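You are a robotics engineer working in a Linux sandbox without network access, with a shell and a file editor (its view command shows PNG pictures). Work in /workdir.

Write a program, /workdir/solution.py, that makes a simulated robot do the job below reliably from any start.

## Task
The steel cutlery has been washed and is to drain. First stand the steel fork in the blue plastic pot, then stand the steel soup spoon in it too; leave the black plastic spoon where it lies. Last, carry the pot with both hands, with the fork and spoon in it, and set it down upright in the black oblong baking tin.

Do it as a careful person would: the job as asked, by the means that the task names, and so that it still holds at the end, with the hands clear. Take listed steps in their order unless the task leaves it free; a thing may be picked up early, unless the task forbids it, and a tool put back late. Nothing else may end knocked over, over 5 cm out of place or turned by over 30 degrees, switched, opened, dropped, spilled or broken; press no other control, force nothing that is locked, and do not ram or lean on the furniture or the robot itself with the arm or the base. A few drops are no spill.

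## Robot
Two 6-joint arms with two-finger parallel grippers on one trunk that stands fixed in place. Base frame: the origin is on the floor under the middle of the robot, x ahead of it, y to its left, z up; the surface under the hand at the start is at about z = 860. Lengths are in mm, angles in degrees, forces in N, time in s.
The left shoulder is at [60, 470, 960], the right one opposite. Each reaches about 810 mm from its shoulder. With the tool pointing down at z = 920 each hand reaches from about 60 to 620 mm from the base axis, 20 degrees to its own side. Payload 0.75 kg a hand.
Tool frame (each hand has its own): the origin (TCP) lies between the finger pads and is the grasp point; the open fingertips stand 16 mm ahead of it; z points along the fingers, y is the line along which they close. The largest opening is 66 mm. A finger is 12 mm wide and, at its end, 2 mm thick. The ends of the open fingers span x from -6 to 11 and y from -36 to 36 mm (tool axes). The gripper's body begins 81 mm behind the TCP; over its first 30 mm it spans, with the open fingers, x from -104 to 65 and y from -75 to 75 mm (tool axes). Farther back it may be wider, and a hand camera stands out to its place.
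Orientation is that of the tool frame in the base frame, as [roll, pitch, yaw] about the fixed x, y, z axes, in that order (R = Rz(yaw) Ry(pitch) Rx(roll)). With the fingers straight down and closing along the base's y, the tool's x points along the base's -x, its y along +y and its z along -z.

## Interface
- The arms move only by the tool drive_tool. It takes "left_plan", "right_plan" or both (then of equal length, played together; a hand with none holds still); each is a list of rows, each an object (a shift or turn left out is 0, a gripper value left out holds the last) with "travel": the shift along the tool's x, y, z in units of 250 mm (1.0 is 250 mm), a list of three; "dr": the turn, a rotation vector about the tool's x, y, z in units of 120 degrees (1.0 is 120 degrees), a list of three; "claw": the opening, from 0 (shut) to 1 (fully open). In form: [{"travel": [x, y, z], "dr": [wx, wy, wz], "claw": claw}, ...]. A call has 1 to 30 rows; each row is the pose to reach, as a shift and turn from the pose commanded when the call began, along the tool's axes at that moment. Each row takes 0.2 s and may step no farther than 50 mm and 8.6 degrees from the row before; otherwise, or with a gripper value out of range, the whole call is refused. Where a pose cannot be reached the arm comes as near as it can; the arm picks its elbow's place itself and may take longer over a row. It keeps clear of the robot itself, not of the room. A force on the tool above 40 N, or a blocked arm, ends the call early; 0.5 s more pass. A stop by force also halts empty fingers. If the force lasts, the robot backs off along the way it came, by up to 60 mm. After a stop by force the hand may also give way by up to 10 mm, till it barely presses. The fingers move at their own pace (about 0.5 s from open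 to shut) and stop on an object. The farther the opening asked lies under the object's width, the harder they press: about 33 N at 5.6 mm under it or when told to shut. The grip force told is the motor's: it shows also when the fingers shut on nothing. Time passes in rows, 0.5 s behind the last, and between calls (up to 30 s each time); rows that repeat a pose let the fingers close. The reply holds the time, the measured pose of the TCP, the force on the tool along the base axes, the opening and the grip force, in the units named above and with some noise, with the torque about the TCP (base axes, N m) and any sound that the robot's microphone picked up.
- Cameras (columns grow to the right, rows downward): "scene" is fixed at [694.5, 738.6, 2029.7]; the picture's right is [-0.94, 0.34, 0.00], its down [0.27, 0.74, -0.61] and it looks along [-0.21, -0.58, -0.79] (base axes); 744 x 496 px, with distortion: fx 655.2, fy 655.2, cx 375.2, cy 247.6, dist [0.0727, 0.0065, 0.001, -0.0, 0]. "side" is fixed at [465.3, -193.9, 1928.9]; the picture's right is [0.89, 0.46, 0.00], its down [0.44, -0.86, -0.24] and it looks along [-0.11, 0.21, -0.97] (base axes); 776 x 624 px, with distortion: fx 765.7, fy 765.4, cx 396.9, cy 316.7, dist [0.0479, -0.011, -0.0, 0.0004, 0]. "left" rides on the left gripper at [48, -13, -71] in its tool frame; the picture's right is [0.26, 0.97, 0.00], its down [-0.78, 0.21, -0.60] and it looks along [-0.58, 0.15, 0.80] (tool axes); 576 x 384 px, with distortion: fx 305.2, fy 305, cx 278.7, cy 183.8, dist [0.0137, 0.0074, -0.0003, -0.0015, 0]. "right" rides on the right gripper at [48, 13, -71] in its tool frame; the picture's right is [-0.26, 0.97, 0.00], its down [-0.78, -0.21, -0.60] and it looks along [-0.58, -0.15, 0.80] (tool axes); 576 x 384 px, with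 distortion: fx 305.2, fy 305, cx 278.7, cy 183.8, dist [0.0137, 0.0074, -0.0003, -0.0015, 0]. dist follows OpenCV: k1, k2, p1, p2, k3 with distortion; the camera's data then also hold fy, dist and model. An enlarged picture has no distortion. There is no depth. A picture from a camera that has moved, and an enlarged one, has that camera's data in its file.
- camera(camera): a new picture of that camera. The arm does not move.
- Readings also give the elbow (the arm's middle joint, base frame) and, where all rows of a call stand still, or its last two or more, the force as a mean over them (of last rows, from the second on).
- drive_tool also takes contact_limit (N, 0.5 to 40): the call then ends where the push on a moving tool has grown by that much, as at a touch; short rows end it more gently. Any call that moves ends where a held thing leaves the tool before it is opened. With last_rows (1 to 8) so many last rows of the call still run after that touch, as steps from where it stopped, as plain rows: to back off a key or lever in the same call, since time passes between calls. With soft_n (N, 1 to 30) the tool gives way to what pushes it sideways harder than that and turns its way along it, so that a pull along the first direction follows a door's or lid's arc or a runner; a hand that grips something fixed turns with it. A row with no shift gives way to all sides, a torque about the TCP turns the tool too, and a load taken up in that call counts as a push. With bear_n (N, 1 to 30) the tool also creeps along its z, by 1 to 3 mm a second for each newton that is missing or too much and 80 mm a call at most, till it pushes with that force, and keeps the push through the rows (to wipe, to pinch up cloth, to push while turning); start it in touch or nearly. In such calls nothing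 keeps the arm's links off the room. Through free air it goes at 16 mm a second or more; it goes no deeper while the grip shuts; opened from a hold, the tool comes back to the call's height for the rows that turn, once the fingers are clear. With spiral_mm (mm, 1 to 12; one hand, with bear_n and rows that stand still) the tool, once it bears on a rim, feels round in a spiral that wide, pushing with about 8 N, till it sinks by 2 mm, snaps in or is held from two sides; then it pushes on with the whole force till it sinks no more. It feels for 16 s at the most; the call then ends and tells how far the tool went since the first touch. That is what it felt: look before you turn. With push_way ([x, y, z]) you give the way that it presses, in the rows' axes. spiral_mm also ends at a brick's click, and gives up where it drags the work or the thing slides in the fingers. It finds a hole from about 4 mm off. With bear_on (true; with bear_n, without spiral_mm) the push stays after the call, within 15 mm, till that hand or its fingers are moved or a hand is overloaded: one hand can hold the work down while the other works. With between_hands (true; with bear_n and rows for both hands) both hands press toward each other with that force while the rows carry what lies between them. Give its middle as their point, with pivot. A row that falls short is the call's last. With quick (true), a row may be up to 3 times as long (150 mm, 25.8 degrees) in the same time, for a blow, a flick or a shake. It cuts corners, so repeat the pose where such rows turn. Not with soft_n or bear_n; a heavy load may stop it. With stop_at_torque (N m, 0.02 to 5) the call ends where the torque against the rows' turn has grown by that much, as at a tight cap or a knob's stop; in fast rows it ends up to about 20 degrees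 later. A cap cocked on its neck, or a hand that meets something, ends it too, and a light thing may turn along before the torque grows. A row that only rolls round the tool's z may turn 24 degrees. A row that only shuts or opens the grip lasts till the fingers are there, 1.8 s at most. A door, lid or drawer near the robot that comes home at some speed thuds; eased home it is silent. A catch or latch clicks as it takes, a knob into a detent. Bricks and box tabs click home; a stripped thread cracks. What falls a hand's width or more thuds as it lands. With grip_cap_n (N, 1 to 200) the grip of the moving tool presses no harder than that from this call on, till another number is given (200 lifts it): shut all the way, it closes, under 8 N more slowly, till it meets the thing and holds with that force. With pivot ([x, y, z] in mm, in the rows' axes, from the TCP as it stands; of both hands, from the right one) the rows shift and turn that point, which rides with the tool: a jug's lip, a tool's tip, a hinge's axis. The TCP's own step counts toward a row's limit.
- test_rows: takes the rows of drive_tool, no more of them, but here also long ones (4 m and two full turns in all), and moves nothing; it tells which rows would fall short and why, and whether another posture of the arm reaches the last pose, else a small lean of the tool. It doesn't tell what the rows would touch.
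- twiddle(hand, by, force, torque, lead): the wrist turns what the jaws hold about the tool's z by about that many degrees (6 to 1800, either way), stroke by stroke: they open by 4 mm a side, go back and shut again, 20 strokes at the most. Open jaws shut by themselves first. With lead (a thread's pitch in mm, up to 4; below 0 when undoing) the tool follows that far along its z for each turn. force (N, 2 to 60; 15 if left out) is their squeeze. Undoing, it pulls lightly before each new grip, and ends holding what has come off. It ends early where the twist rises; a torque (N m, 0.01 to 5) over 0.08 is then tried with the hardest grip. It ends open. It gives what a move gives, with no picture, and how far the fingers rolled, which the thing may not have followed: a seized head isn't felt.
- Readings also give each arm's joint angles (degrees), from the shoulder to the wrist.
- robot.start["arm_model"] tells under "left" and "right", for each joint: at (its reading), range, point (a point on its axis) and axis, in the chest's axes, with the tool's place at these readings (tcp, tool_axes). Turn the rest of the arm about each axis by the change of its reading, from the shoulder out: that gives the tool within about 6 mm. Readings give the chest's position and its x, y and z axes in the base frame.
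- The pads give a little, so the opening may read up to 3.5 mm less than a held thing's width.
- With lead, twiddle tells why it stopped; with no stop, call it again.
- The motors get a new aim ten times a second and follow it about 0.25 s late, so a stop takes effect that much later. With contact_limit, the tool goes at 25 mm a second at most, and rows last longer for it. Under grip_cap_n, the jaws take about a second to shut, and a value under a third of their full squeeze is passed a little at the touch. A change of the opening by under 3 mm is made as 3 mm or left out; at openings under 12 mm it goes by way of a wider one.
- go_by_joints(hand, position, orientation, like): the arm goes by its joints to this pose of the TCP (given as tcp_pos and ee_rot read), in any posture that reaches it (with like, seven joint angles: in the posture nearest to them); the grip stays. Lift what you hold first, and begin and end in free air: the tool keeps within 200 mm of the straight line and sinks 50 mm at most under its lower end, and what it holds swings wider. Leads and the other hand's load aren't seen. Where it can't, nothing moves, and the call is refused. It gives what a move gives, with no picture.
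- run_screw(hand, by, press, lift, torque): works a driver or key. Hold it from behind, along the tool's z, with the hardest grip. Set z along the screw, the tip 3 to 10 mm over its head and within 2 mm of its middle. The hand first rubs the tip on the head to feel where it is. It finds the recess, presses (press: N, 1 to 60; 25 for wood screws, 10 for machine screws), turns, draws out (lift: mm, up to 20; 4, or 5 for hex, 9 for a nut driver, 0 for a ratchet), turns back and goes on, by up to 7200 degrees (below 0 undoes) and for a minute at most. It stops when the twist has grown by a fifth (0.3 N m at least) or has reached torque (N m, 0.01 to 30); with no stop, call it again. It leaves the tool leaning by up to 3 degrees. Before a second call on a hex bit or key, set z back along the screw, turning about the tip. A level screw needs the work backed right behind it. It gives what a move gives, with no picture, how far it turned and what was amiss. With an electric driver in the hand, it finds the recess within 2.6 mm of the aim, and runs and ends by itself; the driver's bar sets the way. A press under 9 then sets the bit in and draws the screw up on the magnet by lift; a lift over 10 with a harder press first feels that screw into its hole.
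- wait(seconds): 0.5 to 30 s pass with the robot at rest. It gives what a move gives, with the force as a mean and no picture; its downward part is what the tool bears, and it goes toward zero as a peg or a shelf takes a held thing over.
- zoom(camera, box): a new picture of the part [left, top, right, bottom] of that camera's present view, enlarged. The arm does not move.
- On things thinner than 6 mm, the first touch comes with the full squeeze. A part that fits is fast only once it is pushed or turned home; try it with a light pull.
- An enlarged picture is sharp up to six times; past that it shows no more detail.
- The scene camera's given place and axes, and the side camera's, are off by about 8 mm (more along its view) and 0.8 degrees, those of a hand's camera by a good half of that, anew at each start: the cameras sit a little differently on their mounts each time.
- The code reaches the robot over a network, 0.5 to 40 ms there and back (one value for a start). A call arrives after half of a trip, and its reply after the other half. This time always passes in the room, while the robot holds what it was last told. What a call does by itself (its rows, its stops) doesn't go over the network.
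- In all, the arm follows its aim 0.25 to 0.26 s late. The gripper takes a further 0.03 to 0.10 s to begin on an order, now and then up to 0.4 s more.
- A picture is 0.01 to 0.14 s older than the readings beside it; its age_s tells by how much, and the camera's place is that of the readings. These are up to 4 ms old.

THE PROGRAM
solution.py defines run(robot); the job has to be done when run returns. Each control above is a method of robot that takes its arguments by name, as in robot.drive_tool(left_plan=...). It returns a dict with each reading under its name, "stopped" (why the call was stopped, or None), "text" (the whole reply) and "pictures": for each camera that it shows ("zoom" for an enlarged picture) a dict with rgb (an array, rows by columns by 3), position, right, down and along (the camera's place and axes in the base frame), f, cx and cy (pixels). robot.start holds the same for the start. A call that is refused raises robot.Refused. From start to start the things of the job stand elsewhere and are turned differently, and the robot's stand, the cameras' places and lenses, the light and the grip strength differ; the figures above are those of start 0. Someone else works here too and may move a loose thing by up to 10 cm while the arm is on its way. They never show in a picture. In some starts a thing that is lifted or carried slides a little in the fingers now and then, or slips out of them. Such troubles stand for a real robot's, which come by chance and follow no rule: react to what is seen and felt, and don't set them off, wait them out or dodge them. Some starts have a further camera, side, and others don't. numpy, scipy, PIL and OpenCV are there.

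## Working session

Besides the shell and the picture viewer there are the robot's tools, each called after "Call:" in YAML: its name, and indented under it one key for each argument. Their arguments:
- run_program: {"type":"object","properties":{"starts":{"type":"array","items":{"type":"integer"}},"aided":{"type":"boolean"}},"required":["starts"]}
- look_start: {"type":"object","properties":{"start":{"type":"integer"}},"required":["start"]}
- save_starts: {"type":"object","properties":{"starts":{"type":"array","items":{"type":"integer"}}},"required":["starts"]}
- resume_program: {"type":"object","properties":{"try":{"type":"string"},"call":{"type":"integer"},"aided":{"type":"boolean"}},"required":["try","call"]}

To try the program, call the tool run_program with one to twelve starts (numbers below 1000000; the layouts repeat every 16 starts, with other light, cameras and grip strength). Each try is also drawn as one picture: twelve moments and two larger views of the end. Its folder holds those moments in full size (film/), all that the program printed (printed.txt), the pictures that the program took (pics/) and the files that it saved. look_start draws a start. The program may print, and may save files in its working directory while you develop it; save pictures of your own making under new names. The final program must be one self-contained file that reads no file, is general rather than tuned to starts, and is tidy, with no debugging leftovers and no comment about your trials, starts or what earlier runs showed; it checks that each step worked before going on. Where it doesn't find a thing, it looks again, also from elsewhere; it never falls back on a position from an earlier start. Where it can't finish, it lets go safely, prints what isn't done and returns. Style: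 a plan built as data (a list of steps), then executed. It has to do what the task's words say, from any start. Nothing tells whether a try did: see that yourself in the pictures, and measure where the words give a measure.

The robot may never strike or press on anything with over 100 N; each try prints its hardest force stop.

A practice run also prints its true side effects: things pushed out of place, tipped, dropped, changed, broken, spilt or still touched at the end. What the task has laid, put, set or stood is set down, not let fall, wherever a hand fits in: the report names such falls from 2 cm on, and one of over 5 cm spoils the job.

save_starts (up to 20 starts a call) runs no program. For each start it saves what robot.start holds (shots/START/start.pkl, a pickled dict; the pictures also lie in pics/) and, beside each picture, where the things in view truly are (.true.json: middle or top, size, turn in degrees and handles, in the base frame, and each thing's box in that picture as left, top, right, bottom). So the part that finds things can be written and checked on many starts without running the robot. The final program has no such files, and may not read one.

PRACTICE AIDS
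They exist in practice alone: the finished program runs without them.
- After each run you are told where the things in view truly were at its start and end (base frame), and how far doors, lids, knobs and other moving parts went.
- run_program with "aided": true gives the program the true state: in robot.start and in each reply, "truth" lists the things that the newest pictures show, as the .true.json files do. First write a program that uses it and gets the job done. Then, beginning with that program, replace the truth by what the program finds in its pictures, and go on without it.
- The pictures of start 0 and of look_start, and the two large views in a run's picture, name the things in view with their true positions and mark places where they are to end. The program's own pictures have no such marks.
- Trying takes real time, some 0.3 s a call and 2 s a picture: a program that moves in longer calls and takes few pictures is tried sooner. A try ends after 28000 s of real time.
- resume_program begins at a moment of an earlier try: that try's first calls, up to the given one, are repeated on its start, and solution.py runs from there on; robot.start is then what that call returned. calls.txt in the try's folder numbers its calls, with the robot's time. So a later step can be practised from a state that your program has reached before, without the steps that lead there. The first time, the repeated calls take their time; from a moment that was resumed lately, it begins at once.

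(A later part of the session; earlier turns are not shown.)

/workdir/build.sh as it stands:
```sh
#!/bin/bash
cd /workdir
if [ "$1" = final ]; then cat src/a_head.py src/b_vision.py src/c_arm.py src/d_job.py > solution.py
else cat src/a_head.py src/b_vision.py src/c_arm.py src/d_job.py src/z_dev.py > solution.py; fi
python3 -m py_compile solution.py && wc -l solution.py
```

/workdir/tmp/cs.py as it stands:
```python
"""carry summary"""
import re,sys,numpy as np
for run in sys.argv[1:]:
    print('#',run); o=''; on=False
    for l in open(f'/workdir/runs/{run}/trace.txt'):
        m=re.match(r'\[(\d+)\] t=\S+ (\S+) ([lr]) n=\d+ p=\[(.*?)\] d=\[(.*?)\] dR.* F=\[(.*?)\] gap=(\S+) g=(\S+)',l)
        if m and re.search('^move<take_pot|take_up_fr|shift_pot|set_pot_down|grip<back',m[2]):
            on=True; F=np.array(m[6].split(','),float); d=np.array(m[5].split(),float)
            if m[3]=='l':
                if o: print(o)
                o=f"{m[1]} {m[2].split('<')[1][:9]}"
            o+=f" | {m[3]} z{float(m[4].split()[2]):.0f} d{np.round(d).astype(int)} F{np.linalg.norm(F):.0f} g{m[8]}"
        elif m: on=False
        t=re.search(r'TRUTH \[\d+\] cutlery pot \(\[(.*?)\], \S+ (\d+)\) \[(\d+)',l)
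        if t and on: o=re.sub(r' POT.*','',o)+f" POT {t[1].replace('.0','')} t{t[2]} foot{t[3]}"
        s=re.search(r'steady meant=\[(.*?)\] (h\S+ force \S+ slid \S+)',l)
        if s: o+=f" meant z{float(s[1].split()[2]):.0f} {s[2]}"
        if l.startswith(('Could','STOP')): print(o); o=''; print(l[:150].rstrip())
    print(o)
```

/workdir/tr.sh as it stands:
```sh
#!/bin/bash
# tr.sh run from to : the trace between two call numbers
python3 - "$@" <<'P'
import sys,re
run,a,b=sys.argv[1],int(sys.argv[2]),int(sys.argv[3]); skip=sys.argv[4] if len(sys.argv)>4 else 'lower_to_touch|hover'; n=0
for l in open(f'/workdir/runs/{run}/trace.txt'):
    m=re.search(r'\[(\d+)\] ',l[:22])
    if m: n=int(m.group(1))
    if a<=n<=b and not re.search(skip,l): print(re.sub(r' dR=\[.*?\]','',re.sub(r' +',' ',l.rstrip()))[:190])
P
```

```bash
cd /workdir && python3 tmp/cs.py 026_start7 | cut -c1-180; ./build.sh
```

```text
# 026_start7
25 take_pot | l z953 d[0 1 0] F14 g0.0 | r z933 d[0 0 1] F14 g0.1
29 take_up_f | l z956 d[-1 -2  0] F11 g0.1 | r z934 d[ 2  0 -1] F13 g0.0
30 take_up_f | l z957 d[-2 -2  1] F10 g0.0 | r z934 d[ 2  0 -3] F14 g0.3
31 take_up_f | l z957 d[-2 -2  1] F11 g0.1 | r z934 d[ 2  0 -6] F15 g0.3
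32 take_up_f | l z957 d[-2 -3  1] F10 g0.4 | r z935 d[ 2  0 -7] F16 g0.1
33 take_up_f | l z959 d[-2 -3  3] F9 g0.1 | r z937 d[ 2 -1 -8] F16 g0.2
34 shift_pot | l z964 d[-4 -2  1] F11 g0.2 | r z944 d[ 1 -1 -7] F16 g0.2 POT 350, 45, 928 t0 foot870 meant z867 h0 force 3.8 slid -0.9
37 shift_pot | l z970 d[-2 -2  1] F9 g0.1 | r z952 d[ 0 -1 -8] F16 g0.8 POT 352, 48, 935 t1 foot877 meant z876 h0 force 2.0 slid -1.0
40 shift_pot | l z979 d[-1 -1 -1] F13 g0.4 | r z961 d[ 1 -1 -9] F18 g0.6 POT 352, 50, 944 t0 foot886 meant z888 h0 force -0.8 slid -1.0
43 shift_pot | l z996 d[-2  0  0] F11 g0.4 | r z978 d[ 0 -1 -8] F15 g0.1 POT 350, 51, 961 t1 foot903 meant z903 h0 force 0.5 slid -1.0
46 shift_pot | l z1006 d[-1  0 -1] F11 g0.4 | r z991 d[ 1 -1 -7] F14 g0.2 POT 350, 50, 973 t2 foot914 meant z915 h0 force 0.3 slid -0.6
49 shift_pot | l z1006 d[-3 -2 -1] F16 g0.3 | r z994 d[-1 -2 -4] F20 g0.1 POT 375, 56, 973 t4 foot913 meant z915 h0 force 1.0 slid -0.1
52 shift_pot | l z1005 d[-2 -2 -2] F17 g0.5 | r z994 d[ 0 -2 -3] F21 g0.0 POT 402, 65, 973 t3 foot913 meant z915 h0 force 1.0 slid 0.1
55 shift_pot | l z1005 d[-2 -1 -2] F17 g0.6 | r z993 d[ 0 -1 -3] F24 g0.2 POT 428, 76, 972 t1 foot914 meant z915 h0 force 0.1 slid 0.1
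58 shift_pot | l z1006 d[-2 -2 -1] F18 g0.1 | r z992 d[-1 -1 -4] F22 g0.2 POT 453, 83, 973 t1 foot914 meant z915 h0 force 0.8 slid -0.4
61 shift_pot | l z1006 d[-1 -2  0] F19 g0.3 | r z992 d[ 0 -1 -4] F25 g0.1 POT 481, 91, 972 t2 foot912 meant z915 h0 force 0.3 slid -0.5
64 shift_pot | l z1004 d[-1 -3 -1] F19 g0.0 | r z991 d[ 1 -2 -6] F25 g0.1 POT 506, 99, 970 t3 foot910 meant z915 h0 force -0.8 slid -0.7
67 shift_pot | l z1003 d[-1 -1  0] F22 g0.2 | r z992 d[ 0  0 -7] F27 g0.5 POT 531, 108, 970 t4 foot909 meant z915 h0 force -0.4 slid -0.8
70 shift_pot | l z1002 d[-1 -2  0] F23 g0.0 | r z993 d[ 0 -1 -8] F29 g0.0 POT 558, 114, 969 t4 foot908 meant z915 h0 force -0.6 slid -0.8
74 shift_pot | l z993 d[ 0 -1  0] F11 g1.0 | r z988 d[ 1 -1 -7] F15 g0.1 POT 558, 114, 960 t2 foot901 meant z908 h0 force -1.3 slid 0.7
77 shift_pot | l z986 d[ 1 -1  0] F10 g0.6 | r z985 d[ 1 -1 -4] F7 g0.3 POT 558, 112, 955 t2 foot895 meant z900 h0 force 0.5 slid 1.3
81 shift_pot | l z976 d[0 0 1] F10 g0.3 | r z977 d[ 0 -1 -2] F6 g0.1 POT 557, 111, 946 t5 foot885 meant z890 h0 force 1.4 slid 1.9
84 shift_pot | l z964 d[ 1  0 -1] F10 g0.0 | r z966 d[ 1 -1 -2] F7 g0.7 POT 558, 111, 934 t5 foot872 meant z880 h0 force -0.3 slid 2.2
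88 shift_pot | l z960 d[ 1  0 -2] F11 g0.1 | r z960 d[ 0 -1 -3] F13 g0.0 POT 558, 111, 930 t5 foot868 meant z876 h0 force -1.1 slid 1.9
91 shift_pot | l z957 d[ 0  0 -2] F10 g0.1 | r z958 d[ 1  0 -1] F7 g0.4 POT 558, 111, 927 t5 foot865 meant z872 h0 force 0.2 slid 2.0
94 shift_pot | l z955 d[ 0  0 -1] F10 g0.1 | r z951 d[-1 -1 -3] F6 g0.1 POT 557, 112, 923 t2 foot863 meant z868 h0 force 0.2 slid 1.3
97 shift_pot | l z954 d[ 0 -2  2] F22 g0.1 | r z950 d[ 0 -1  0] F15 g0.3 POT 558, 112, 922 t1 foot863 meant z864 h0 force 3.4 slid 1.1
100 shift_pot | l z953 d[ 1 -2  8] F12 g0.0 | r z949 d[ 1 -2  4] F26 g0.3 POT 559, 112, 922 t1 foot864 meant z860 h0 force 6.7 slid 0.8
1820 solution.py
```

Call:
run_program:
  starts: [3,40,12,23]
  aided: true

```text
start 3: the program ran to its end; ended at 899 s after 440 calls; force stops 1, the hardest at 40 N; side effects: cutlery pot tipped; picture: runs/027_start3/film.png
truly, at the start (base frame, mm): fork middle [309.0, 127.0, 863.0], turned 104.0 degrees; cutlery pot middle [302.0, -37.0, 918.0], turned -100.0 degrees; soup spoon middle [366.0, -187.0, 863.0], turned -35.0 degrees; pie tin middle [646.0, -33.0, 877.0], turned 78.0 degrees; salad spoon middle [380.0, 300.0, 863.0], turned -90.0 degrees
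truly, at the end (base frame, mm): fork middle [406.0, -163.0, 870.0], turned 92.0 degrees; cutlery pot middle [401.0, -87.0, 903.0], turned -163.0 degrees; soup spoon middle [366.0, -187.0, 863.0], turned -35.0 degrees; pie tin middle [646.0, -33.0, 877.0], turned 78.0 degrees; salad spoon middle [380.0, 300.0, 863.0], turned -90.0 degrees
truly, parts that move: utensil drawer slides from 0 (shut) to 351 (open) mm: 0 at the start, 0 to 0 on the way, 0 at the end
[12] Could not pick up the fork: the pot has been moved.
[104] Could not pick up the spoon: the spoon is not where it was seen.
[131] STOP time: 214.5 | left_tcp_pos: [120.1, 330.0, 1074.7] | left_ee_rot: [179.9, 0.3, 113.1] | left_contact_force: [1.0, 0.5, 0.1] | left_wrist_torque: [0.08, 0.12, 0.01] | left_finger_gap: 66.0 | left_gripper_force: 0.1 | left_join
[131] Could not pick up the spoon: stopped in row 10 (right hand): the force on the tool passed its limit at 40 N (the readings are from after the stop); the commanded pose is now the measured one.
[157] Could not pick up the spoon: cannot find the pot.
[185] Could not pick up the spoon: cannot find the pot.
[208] Could not pick up the spoon: cannot find the pot.
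[236] Could not pick up the spoon: cannot find the pot.
[259] Could not pick up the spoon: cannot find the pot.
[287] Could not pick up the spoon: cannot find the pot.
[310] Could not pick up the spoon: cannot find the pot.
[338] Could not pick up the spoon: cannot find the pot.
[361] Could not pick up the spoon: cannot find the pot.
[389] Could not pick up the spoon: cannot find the pot.
[412] Could not pick up the spoon: cannot find the pot.
[440] Could not pick up the spoon: cannot find the pot.
[440] Not done: pick up the spoon; stand the spoon in the pot; take the pot in both hands; lift the pot; set the pot down in the tin; see the pot stand in the tin.

start 40: the program ran to its end; ended at 393 s after 334 calls; force stops 0; side effects: none; picture: runs/027_start40/film.png
truly, at the start (base frame, mm): fork middle [279.0, 193.0, 863.0], turned 173.0 degrees; cutlery pot middle [388.0, 50.0, 918.0], turned -90.0 degrees; soup spoon middle [350.0, -149.0, 863.0], turned 88.0 degrees; pie tin middle [597.0, 175.0, 877.0], turned -88.0 degrees; salad spoon middle [358.0, 350.0, 863.0], turned -90.0 degrees; drinking bottle cap middle [600.0, 510.0, 1077.0], turned -90.0 degrees
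truly, at the end (base frame, mm): fork middle [568.0, 95.0, 946.0], turned 167.0 degrees; cutlery pot middle [546.0, 90.0, 922.0], turned -91.0 degrees; soup spoon middle [557.0, 107.0, 945.0], turned -137.0 degrees; pie tin middle [597.0, 175.0, 877.0], turned -88.0 degrees; salad spoon middle [358.0, 350.0, 863.0], turned -90.0 degrees
[35] STOP time: 49.8 | left_tcp_pos: [325.8, 177.9, 946.8] | left_ee_rot: [179.9, -0.3, -7.2] | left_contact_force: [-1.1, 1.2, -0.3] | left_wrist_torque: [0.03, 0.14, 0.03] | left_finger_gap: 0.0 | left_gripper_force: 25.5 | left_join
[35] Could not pick up the fork: stopped in row 8 (left hand): the held thing left the tool; the commanded pose is now the measured one.
[36] Could not stand the fork in the pot: the fork is not in the hand.
[68] STOP time: 93.3 | left_tcp_pos: [334.9, 179.5, 927.9] | left_ee_rot: [179.7, -0.1, -7.3] | left_contact_force: [0.1, 0.0, 0.4] | left_wrist_torque: [0.0, 0.08, 0.04] | left_finger_gap: 0.0 | left_gripper_force: 25.5 | left_joint a
[68] Could not pick up the fork: stopped in row 6 (left hand): the held thing left the tool; the commanded pose is now the measured one.
[69] Could not stand the fork in the pot: the fork is not in the hand.
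[334] The pot stands in the tin with the fork and the spoon in it.

start 12: the program ran to its end; ended at 293 s after 254 calls; force stops 0; side effects: none; picture: runs/027_start12/film.png
truly, at the start (base frame, mm): fork middle [294.0, 230.0, 863.0], turned -90.0 degrees; cutlery pot middle [381.0, 177.0, 918.0], turned -123.0 degrees; soup spoon middle [271.0, -64.0, 863.0], turned -112.0 degrees; pie tin middle [632.0, 204.0, 877.0], turned -82.0 degrees; salad spoon middle [324.0, 400.0, 863.0], turned -90.0 degrees
truly, at the end (base frame, mm): fork middle [607.0, 100.0, 948.0], turned 140.0 degrees; cutlery pot middle [588.0, 115.0, 922.0], turned -154.0 degrees; soup spoon middle [601.0, 105.0, 947.0], turned 146.0 degrees; pie tin middle [632.0, 204.0, 877.0], turned -82.0 degrees; salad spoon middle [324.0, 400.0, 863.0], turned -90.0 degrees
[254] The pot stands in the tin with the fork and the spoon in it.

start 23: the program ran to its end; ended at 342 s after 292 calls; force stops 0; side effects: none; picture: runs/027_start23/film.png
truly, at the start (base frame, mm): fork middle [281.0, 168.0, 863.0], turned -171.0 degrees; cutlery pot middle [353.0, 50.0, 918.0], turned -90.0 degrees; soup spoon middle [319.0, -172.0, 863.0], turned -15.0 degrees; pie tin middle [596.0, 170.0, 877.0], turned -67.0 degrees; salad spoon middle [323.0, 350.0, 863.0], turned -90.0 degrees
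truly, at the end (base frame, mm): fork middle [592.0, 113.0, 947.0], turned 156.0 degrees; cutlery pot middle [567.0, 107.0, 922.0], turned -99.0 degrees; soup spoon middle [585.0, 112.0, 946.0], turned -167.0 degrees; pie tin middle [596.0, 170.0, 877.0], turned -67.0 degrees; salad spoon middle [323.0, 350.0, 863.0], turned -90.0 degrees
truly, parts that move: cutlery drawer slides from 0 (shut) to 351 (open) mm: 0 at the start, 0 to 0 on the way, 0 at the end; utensil drawer slides from 0 (shut) to 351 (open) mm: 0 at the start, 0 to 0 on the way, 0 at the end
[99] STOP time: 131.8 | left_tcp_pos: [119.2, 331.7, 1075.3] | left_ee_rot: [180.0, 0.1, 113.0] | left_contact_force: [-1.3, -1.9, 1.5] | left_wrist_torque: [0.22, 0.04, 0.05] | left_finger_gap: 65.8 | left_gripper_force: 0.1 | left_jo
[99] Could not pick up the spoon: stopped in row 6 (right hand): the held thing left the tool; the commanded pose is now the measured one.
[100] Could not stand the spoon in the pot: the spoon is not in the hand.
[292] The pot stands in the tin with the fork and the spoon in it.
```

```bash
cd /workdir && ./tr.sh 027_start3 70 135 | grep -v "recognise\|best_of find_pot" | cut -c1-170; grep TRUTH runs/027_start3/trace.txt | head -12; python3 tmp/cs.py 027_start12 027_start40 | cut -c1-160 | grep -v "^$" | awk 'NR%2==0'
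```

```text
 TRUTH [70] fork ([397.0, -119.0, 952.0], 177.0, 70) [861.0, 1043.0]
 [70] pot_mismatch [] -> 0.00
[71] t=112.1 grip<stand_in_pot r n=7 p=[ 394.9 -111.1 1010. ] d=[ 0.9 -0.1 -0.2] F=[-0.1, 0.9, 5.0] gap=36.3 g=0.1
[72] t=114.2 move<stand_in_pot r n=8 p=[ 354.4 -110.5 1052.7] d=[ 0.4 0.5 -2.5] F=[1.0, 2.0, -8.6] gap=66.0 g=0.1
[73] t=115.8 move<stand_in_pot r n=5 p=[ 353.6 -110.8 1124.3] d=[-0.4 0.2 -0.9] F=[-5.7, -14.9, -8.5] gap=66.0 g=0.1
[74] t=122.3 travel<park<survey r n=30 p=[ 122.6 -326.9 1076.1] d=[2.6 3.1 1.1] F=[2.1, 8.9, 5.8] gap=66.0 g=0.1
[75] t=123.5 travel<park<survey r n=3 p=[ 120.1 -329.4 1074.4] d=[ 0.1 0.6 -0.6] F=[4.8, 7.4, 3.5] gap=66.0 g=0.1
 TRUTH [77] fork ([384.0, -116.0, 941.0], -178.0, 57) [859.0, 1022.0]
 TRUTH [77] cutlery pot ([364.0, -113.0, 918.0], -100.0, 0) [860.0, 975.0]
 [78] find_pot [] -> <[ 361.2 -106.1 860. ] h-0 t0.1>
 [83] survey [] -> {pot: <[ 361.2 -106.1 860. ] h-0 t0.1>, tin: <[641.6 -25.4 860. ] h78 t0.0>}
 [83] new_over_rim [] -> 5110.98
== pick up the spoon
 [85] find_pot [] -> <[ 361.2 -106.2 860. ] h-0 t0.0>
 [90] find_pot [] -> <[361.7 -96.9 859.9] h-0 t0.0>
[96] t=136.9 travel<viewpoints<survey l n=16 p=[ 190.1 200.4 1150.7] d=[0.1 0.4 0.7] F=[-2.2, 10.8, -11.8] gap=66.0 g=0.1
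 [97] find_pot [] -> None
[98] t=144.6 travel<viewpoints<survey l n=24 p=[ 189.9 30.4 1151.3] d=[-0.1 0.4 1.3] F=[-4.3, 24.1, -16.7] gap=66.0 g=0.0
 [99] find_pot [] -> None
[100] t=153.3 travel<park<survey l n=30 p=[ 131.3 303.7 1098.4] d=[ 11.3 -26.3 23.4] F=[2.6, -8.7, 8.6] gap=66.0 g=0.0
[101] t=155.4 travel<park<survey l n=8 p=[ 120.6 329.3 1076.1] d=[ 0.6 -0.7 1.1] F=[1.6, -8.5, 6.7] gap=66.0 g=0.0
 [102] survey [] -> {tin: <[641.5 -25.4 860. ] h78 t0.0>, spoon: <[ 309.8 -127.8 868.6] h-38 t2.6>, pot: <[ 361.2 -106.2 860. ] h-0 t0.0>}
 [102] choose_grasp [] -> Grasp(right s118 a-20)
[103] t=163.3 travel<home_in<pick_up r n=24 p=[ 346.1 -156. 1036. ] d=[-0.1 -0.1 1. ] F=[-10.8, -12.2, -5.8] gap=66.0 g=0.2
Could not pick up the spoon: the spoon is not where it was seen.
== pick up the spoon
[105] t=165.9 move<rise<park r n=4 p=[ 346.2 -155.9 1060.3] d=[0. 0. 0.3] F=[-11.4, -12.6, -8.6] gap=66.0 g=0.1
[106] t=171.3 travel<park<survey r n=24 p=[ 120.5 -329.7 1075.6] d=[0.5 0.3 0.6] F=[5.3, 8.1, 6.2] gap=66.0 g=0.0
 [109] find_pot [] -> <[361.7 -96.9 859.9] h-0 t0.0>
 [114] find_pot [] -> <[ 361.2 -106.2 860. ] h-0 t0.1>
[120] t=181.7 travel<viewpoints<survey l n=16 p=[ 190.3 200.5 1149.9] d=[ 0.3 0.5 -0.1] F=[-1.4, 10.7, -12.2] gap=66.0 g=0.1
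 [121] find_pot [] -> None
[122] t=189.7 travel<viewpoints<survey l n=24 p=[ 190.3 29.6 1151.3] d=[ 0.3 -0.4 1.3] F=[2.3, -7.4, 9.1] gap=66.0 g=0.1
 [123] find_pot [] -> None
[124] t=198.9 travel<park<survey l n=30 p=[ 131. 303.8 1099.2] d=[ 11. -26.2 24.2] F=[1.6, -8.6, 8.3] gap=66.0 g=0.1
[125] t=201.1 travel<park<survey l n=8 p=[ 120. 329.2 1075.7] d=[-0. -0.8 0.7] F=[1.4, -8.4, 8.8] gap=66.0 g=0.0
 [126] survey [] -> {tin: <[638.6 -20. 860. ] h77 t0.0>, spoon: <[ 307.7 -126.6 870.9] h-37 t2.8>, pot: <[361.7 -96.9 859.9] h-0 t0.0>}
 [126] choose_grasp [] -> Grasp(right s118 a-20)
[127] t=209.3 travel<home_in<pick_up r n=24 p=[ 344.2 -154.2 1038.4] d=[-0. 0.4 0.7] F=[-11.1, -11.5, -5.1] gap=66.0 g=0.1
 [128] choose_grasp [] -> Grasp(right s118 a-10)
STOP time: 214.5 | left_tcp_pos: [120.1, 330.0, 1074.7] | left_ee_rot: [179.9, 0.3, 113.1] | left_contact_force: [1.0, 0.5, 0.1] | left_wrist_torque: [0.08, 0.12, 0.01] |
[131] t=214.5 move<settle<home_in r n=11 p=[ 383.7 -183.3 973.9] d=[-0.2 0.2 0.4] F=[1.1, 0.2, -8.6] gap=36.0 g=0.0
Could not pick up the spoon: stopped in row 10 (right hand): the force on the tool passed its limit at 40 N (the readings are from after the stop); the commanded pose is 
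== pick up the spoon
[132] t=216.2 move<rise<park r n=6 p=[ 382.2 -184.1 1069. ] d=[-1.7 -0.6 9. ] F=[-12.0, -8.9, -8.2] gap=36.0 g=0.0
[133] t=221.6 travel<park<survey r n=24 p=[ 117.8 -330.1 1078.7] d=[-2.2 -0.1 3.7] F=[4.6, 8.7, 5.6] gap=36.0 g=0.0
 TRUTH [135] fork ([406.0, -163.0, 870.0], 92.0, 179) [864.0, 876.0]
 TRUTH [135] cutlery pot ([401.0, -87.0, 903.0], -163.0, 87) [834.0, 971.0]
      TRUTH [6] fork ([309.0, 127.0, 863.0], 104.0, 1) [857.0, 868.0]
      TRUTH [6] cutlery pot ([302.0, -37.0, 918.0], -100.0, 0) [860.0, 975.0]
      TRUTH [6] soup spoon ([366.0, -187.0, 863.0], -35.0, 1) [857.0, 868.0]
      TRUTH [6] pie tin ([646.0, -33.0, 877.0], 78.0, 0) [860.0, 895.0]
      TRUTH [6] salad spoon ([380.0, 300.0, 863.0], -90.0, 1) [857.0, 868.0]
      TRUTH [11] cutlery pot ([347.0, -91.0, 918.0], -100.0, 0) [860.0, 975.0]
      TRUTH [12] cutlery pot ([365.0, -113.0, 918.0], -100.0, 0) [860.0, 975.0]
      TRUTH [47] fork ([309.0, 125.0, 976.0], 106.0, 4) [965.0, 986.0]
      TRUTH [49] fork ([308.0, -229.0, 1119.0], 179.0, 41) [1053.0, 1184.0]
      TRUTH [51] fork ([397.0, -114.0, 1081.0], 176.0, 71) [990.0, 1173.0]
      TRUTH [53] fork ([397.0, -115.0, 1037.0], 176.0, 72) [946.0, 1129.0]
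      TRUTH [70] fork ([397.0, -119.0, 952.0], 177.0, 70) [861.0, 1043.0]
165 take_pot | l z955 d[1 1 0] F12 g0.1 | r z967 d[ 1 -1  0] F20 g0.0
170 take_up_f | l z957 d[ 0  1 -3] F17 g0.7 | r z968 d[ 0  1 -3] F12 g0.1
174 shift_pot | l z972 d[ 0  1 -4] F17 g0.6 | r z983 d[ 0  0 -6] F12 g0.1 POT 382, 179, 934 t0 foot876 meant z876 h0 force -0.4 slid 2.4
180 shift_pot | l z998 d[ 0  1 -4] F15 g0.3 | r z1009 d[-1  1 -8] F13 g0.2 POT 382, 179, 961 t0 foot903 meant z903 h0 force -0.4 slid -0.1
186 shift_pot | l z1010 d[-1  0 -1] F18 g0.4 | r z1024 d[-1  0 -7] F19 g0.1 POT 407, 171, 974 t3 foot914 meant z915 h-4 force 0.9 slid -0.2
192 shift_pot | l z1009 d[-2  0 -3] F18 g0.3 | r z1027 d[-2  0 -2] F24 g0.4 POT 460, 152, 975 t7 foot911 meant z915 h-11 force 0.7 slid 3.6
198 shift_pot | l z1010 d[-2  0 -4] F18 g0.4 | r z1026 d[-2  0  1] F26 g0.2 POT 511, 137, 976 t5 foot913 meant z915 h-19 force 1.0 slid 3.8
204 shift_pot | l z1010 d[-1  0 -6] F21 g0.8 | r z1024 d[-1  0  2] F28 g0.4 POT 563, 121, 975 t4 foot914 meant z915 h-26 force 0.1 slid 3.4
211 shift_pot | l z1006 d[ 0  0 -5] F8 g0.5 | r z1015 d[0 0 3] F8 g0.5 POT 589, 115, 969 t1 foot911 meant z908 h-30 force 0.9 slid 3.3
218 shift_pot | l z993 d[-1  0 -1] F10 g0.3 | r z992 d[ 0  0 -1] F7 g0.1 POT 587, 119, 952 t7 foot888 meant z890 h-30 force 1.7 slid 1.6
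225 shift_pot | l z977 d[-1 -1  1] F12 g0.3 | r z975 d[ 0 -1 -6] F8 g0.1 POT 588, 119, 936 t8 foot872 meant z876 h-30 force -0.8 slid 1.6
231 shift_pot | l z968 d[ 0 -1  3] F10 g0.0 | r z970 d[ 0 -1 -7] F7 g0.1 POT 588, 117, 929 t6 foot866 meant z868 h-30 force -0.1 slid 1.5
237 shift_pot | l z963 d[ 1 -1  7] F12 g0.3 | r z966 d[ 1 -1 -4] F8 g0.4 POT 588, 117, 925 t5 foot863 meant z860 h-30 force 3.8 slid 1.3
# 027_start40
Could not pick up the fork: stopped in row 8 (left hand): the held thing left the tool; the commanded pose is now the measured one.
STOP time: 93.3 | left_tcp_pos: [334.9, 179.5, 927.9] | left_ee_rot: [179.7, -0.1, -7.3] | left_contact_force: [0.1, 0.0, 0.4] | left_wrist_torque: [0
Could not stand the fork in the pot: the fork is not in the hand.
257 take_up_f | l z948 d[-1  0 -2] F13 g1.2 | r z956 d[-1  0 -3] F11 g0.3
259 take_up_f | l z950 d[-1  0 -6] F15 g1.7 | r z960 d[-1  1 -1] F13 g0.4
263 shift_pot | l z966 d[-1  0 -4] F13 g1.7 | r z973 d[-1  0 -4] F13 g0.8 POT 387, 51, 935 t1 foot876 meant z876 h0 force 1.9 slid -0.4
269 shift_pot | l z991 d[ 0  0 -4] F13 g0.9 | r z999 d[-1  1 -3] F13 g0.2 POT 387, 51, 960 t1 foot901 meant z903 h0 force 0.6 slid -0.5
275 shift_pot | l z1003 d[-1  0 -4] F18 g2.0 | r z1014 d[-2  0  0] F22 g1.1 POT 413, 56, 972 t2 foot913 meant z915 h0 force 2.3 slid -0.2
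281 shift_pot | l z1003 d[-1 -1 -3] F18 g1.4 | r z1010 d[-1 -1 -2] F23 g0.1 POT 465, 71, 970 t2 foot910 meant z915 h0 force 0.7 slid -0.6
287 shift_pot | l z1001 d[-1  0 -4] F20 g1.5 | r z1011 d[-2  0 -1] F25 g0.2 POT 518, 84, 968 t1 foot910 meant z915 h0 force 0.2 slid -0.2
294 shift_pot | l z994 d[ 0  1 -3] F10 g1.4 | r z1005 d[-1  1 -1] F9 g0.7 POT 545, 91, 960 t1 foot902 meant z908 h0 force 0.8 slid -0.2
301 shift_pot | l z975 d[-1  0 -3] F10 g1.4 | r z987 d[-1  0  0] F9 g0.8 POT 545, 89, 943 t1 foot884 meant z890 h0 force 0.1 slid -0.3
308 shift_pot | l z962 d[-1  0 -2] F10 g1.4 | r z972 d[0 0 0] F9 g0.9 POT 545, 90, 929 t0 foot871 meant z876 h0 force 0.1 slid -0.2
314 shift_pot | l z954 d[-1  0 -2] F9 g0.5 | r z964 d[-1  0 -1] F9 g0.5 POT 545, 90, 922 t1 foot864 meant z868 h0 force 0.8 slid -1.0
320 shift_pot | l z953 d[ 1 -1  7] F14 g2.1 | r z954 d[ 1 -1  0] F8 g0.8 POT 546, 90, 922 t0 foot864 meant z860 h0 force 7.1 slid -5.2
```

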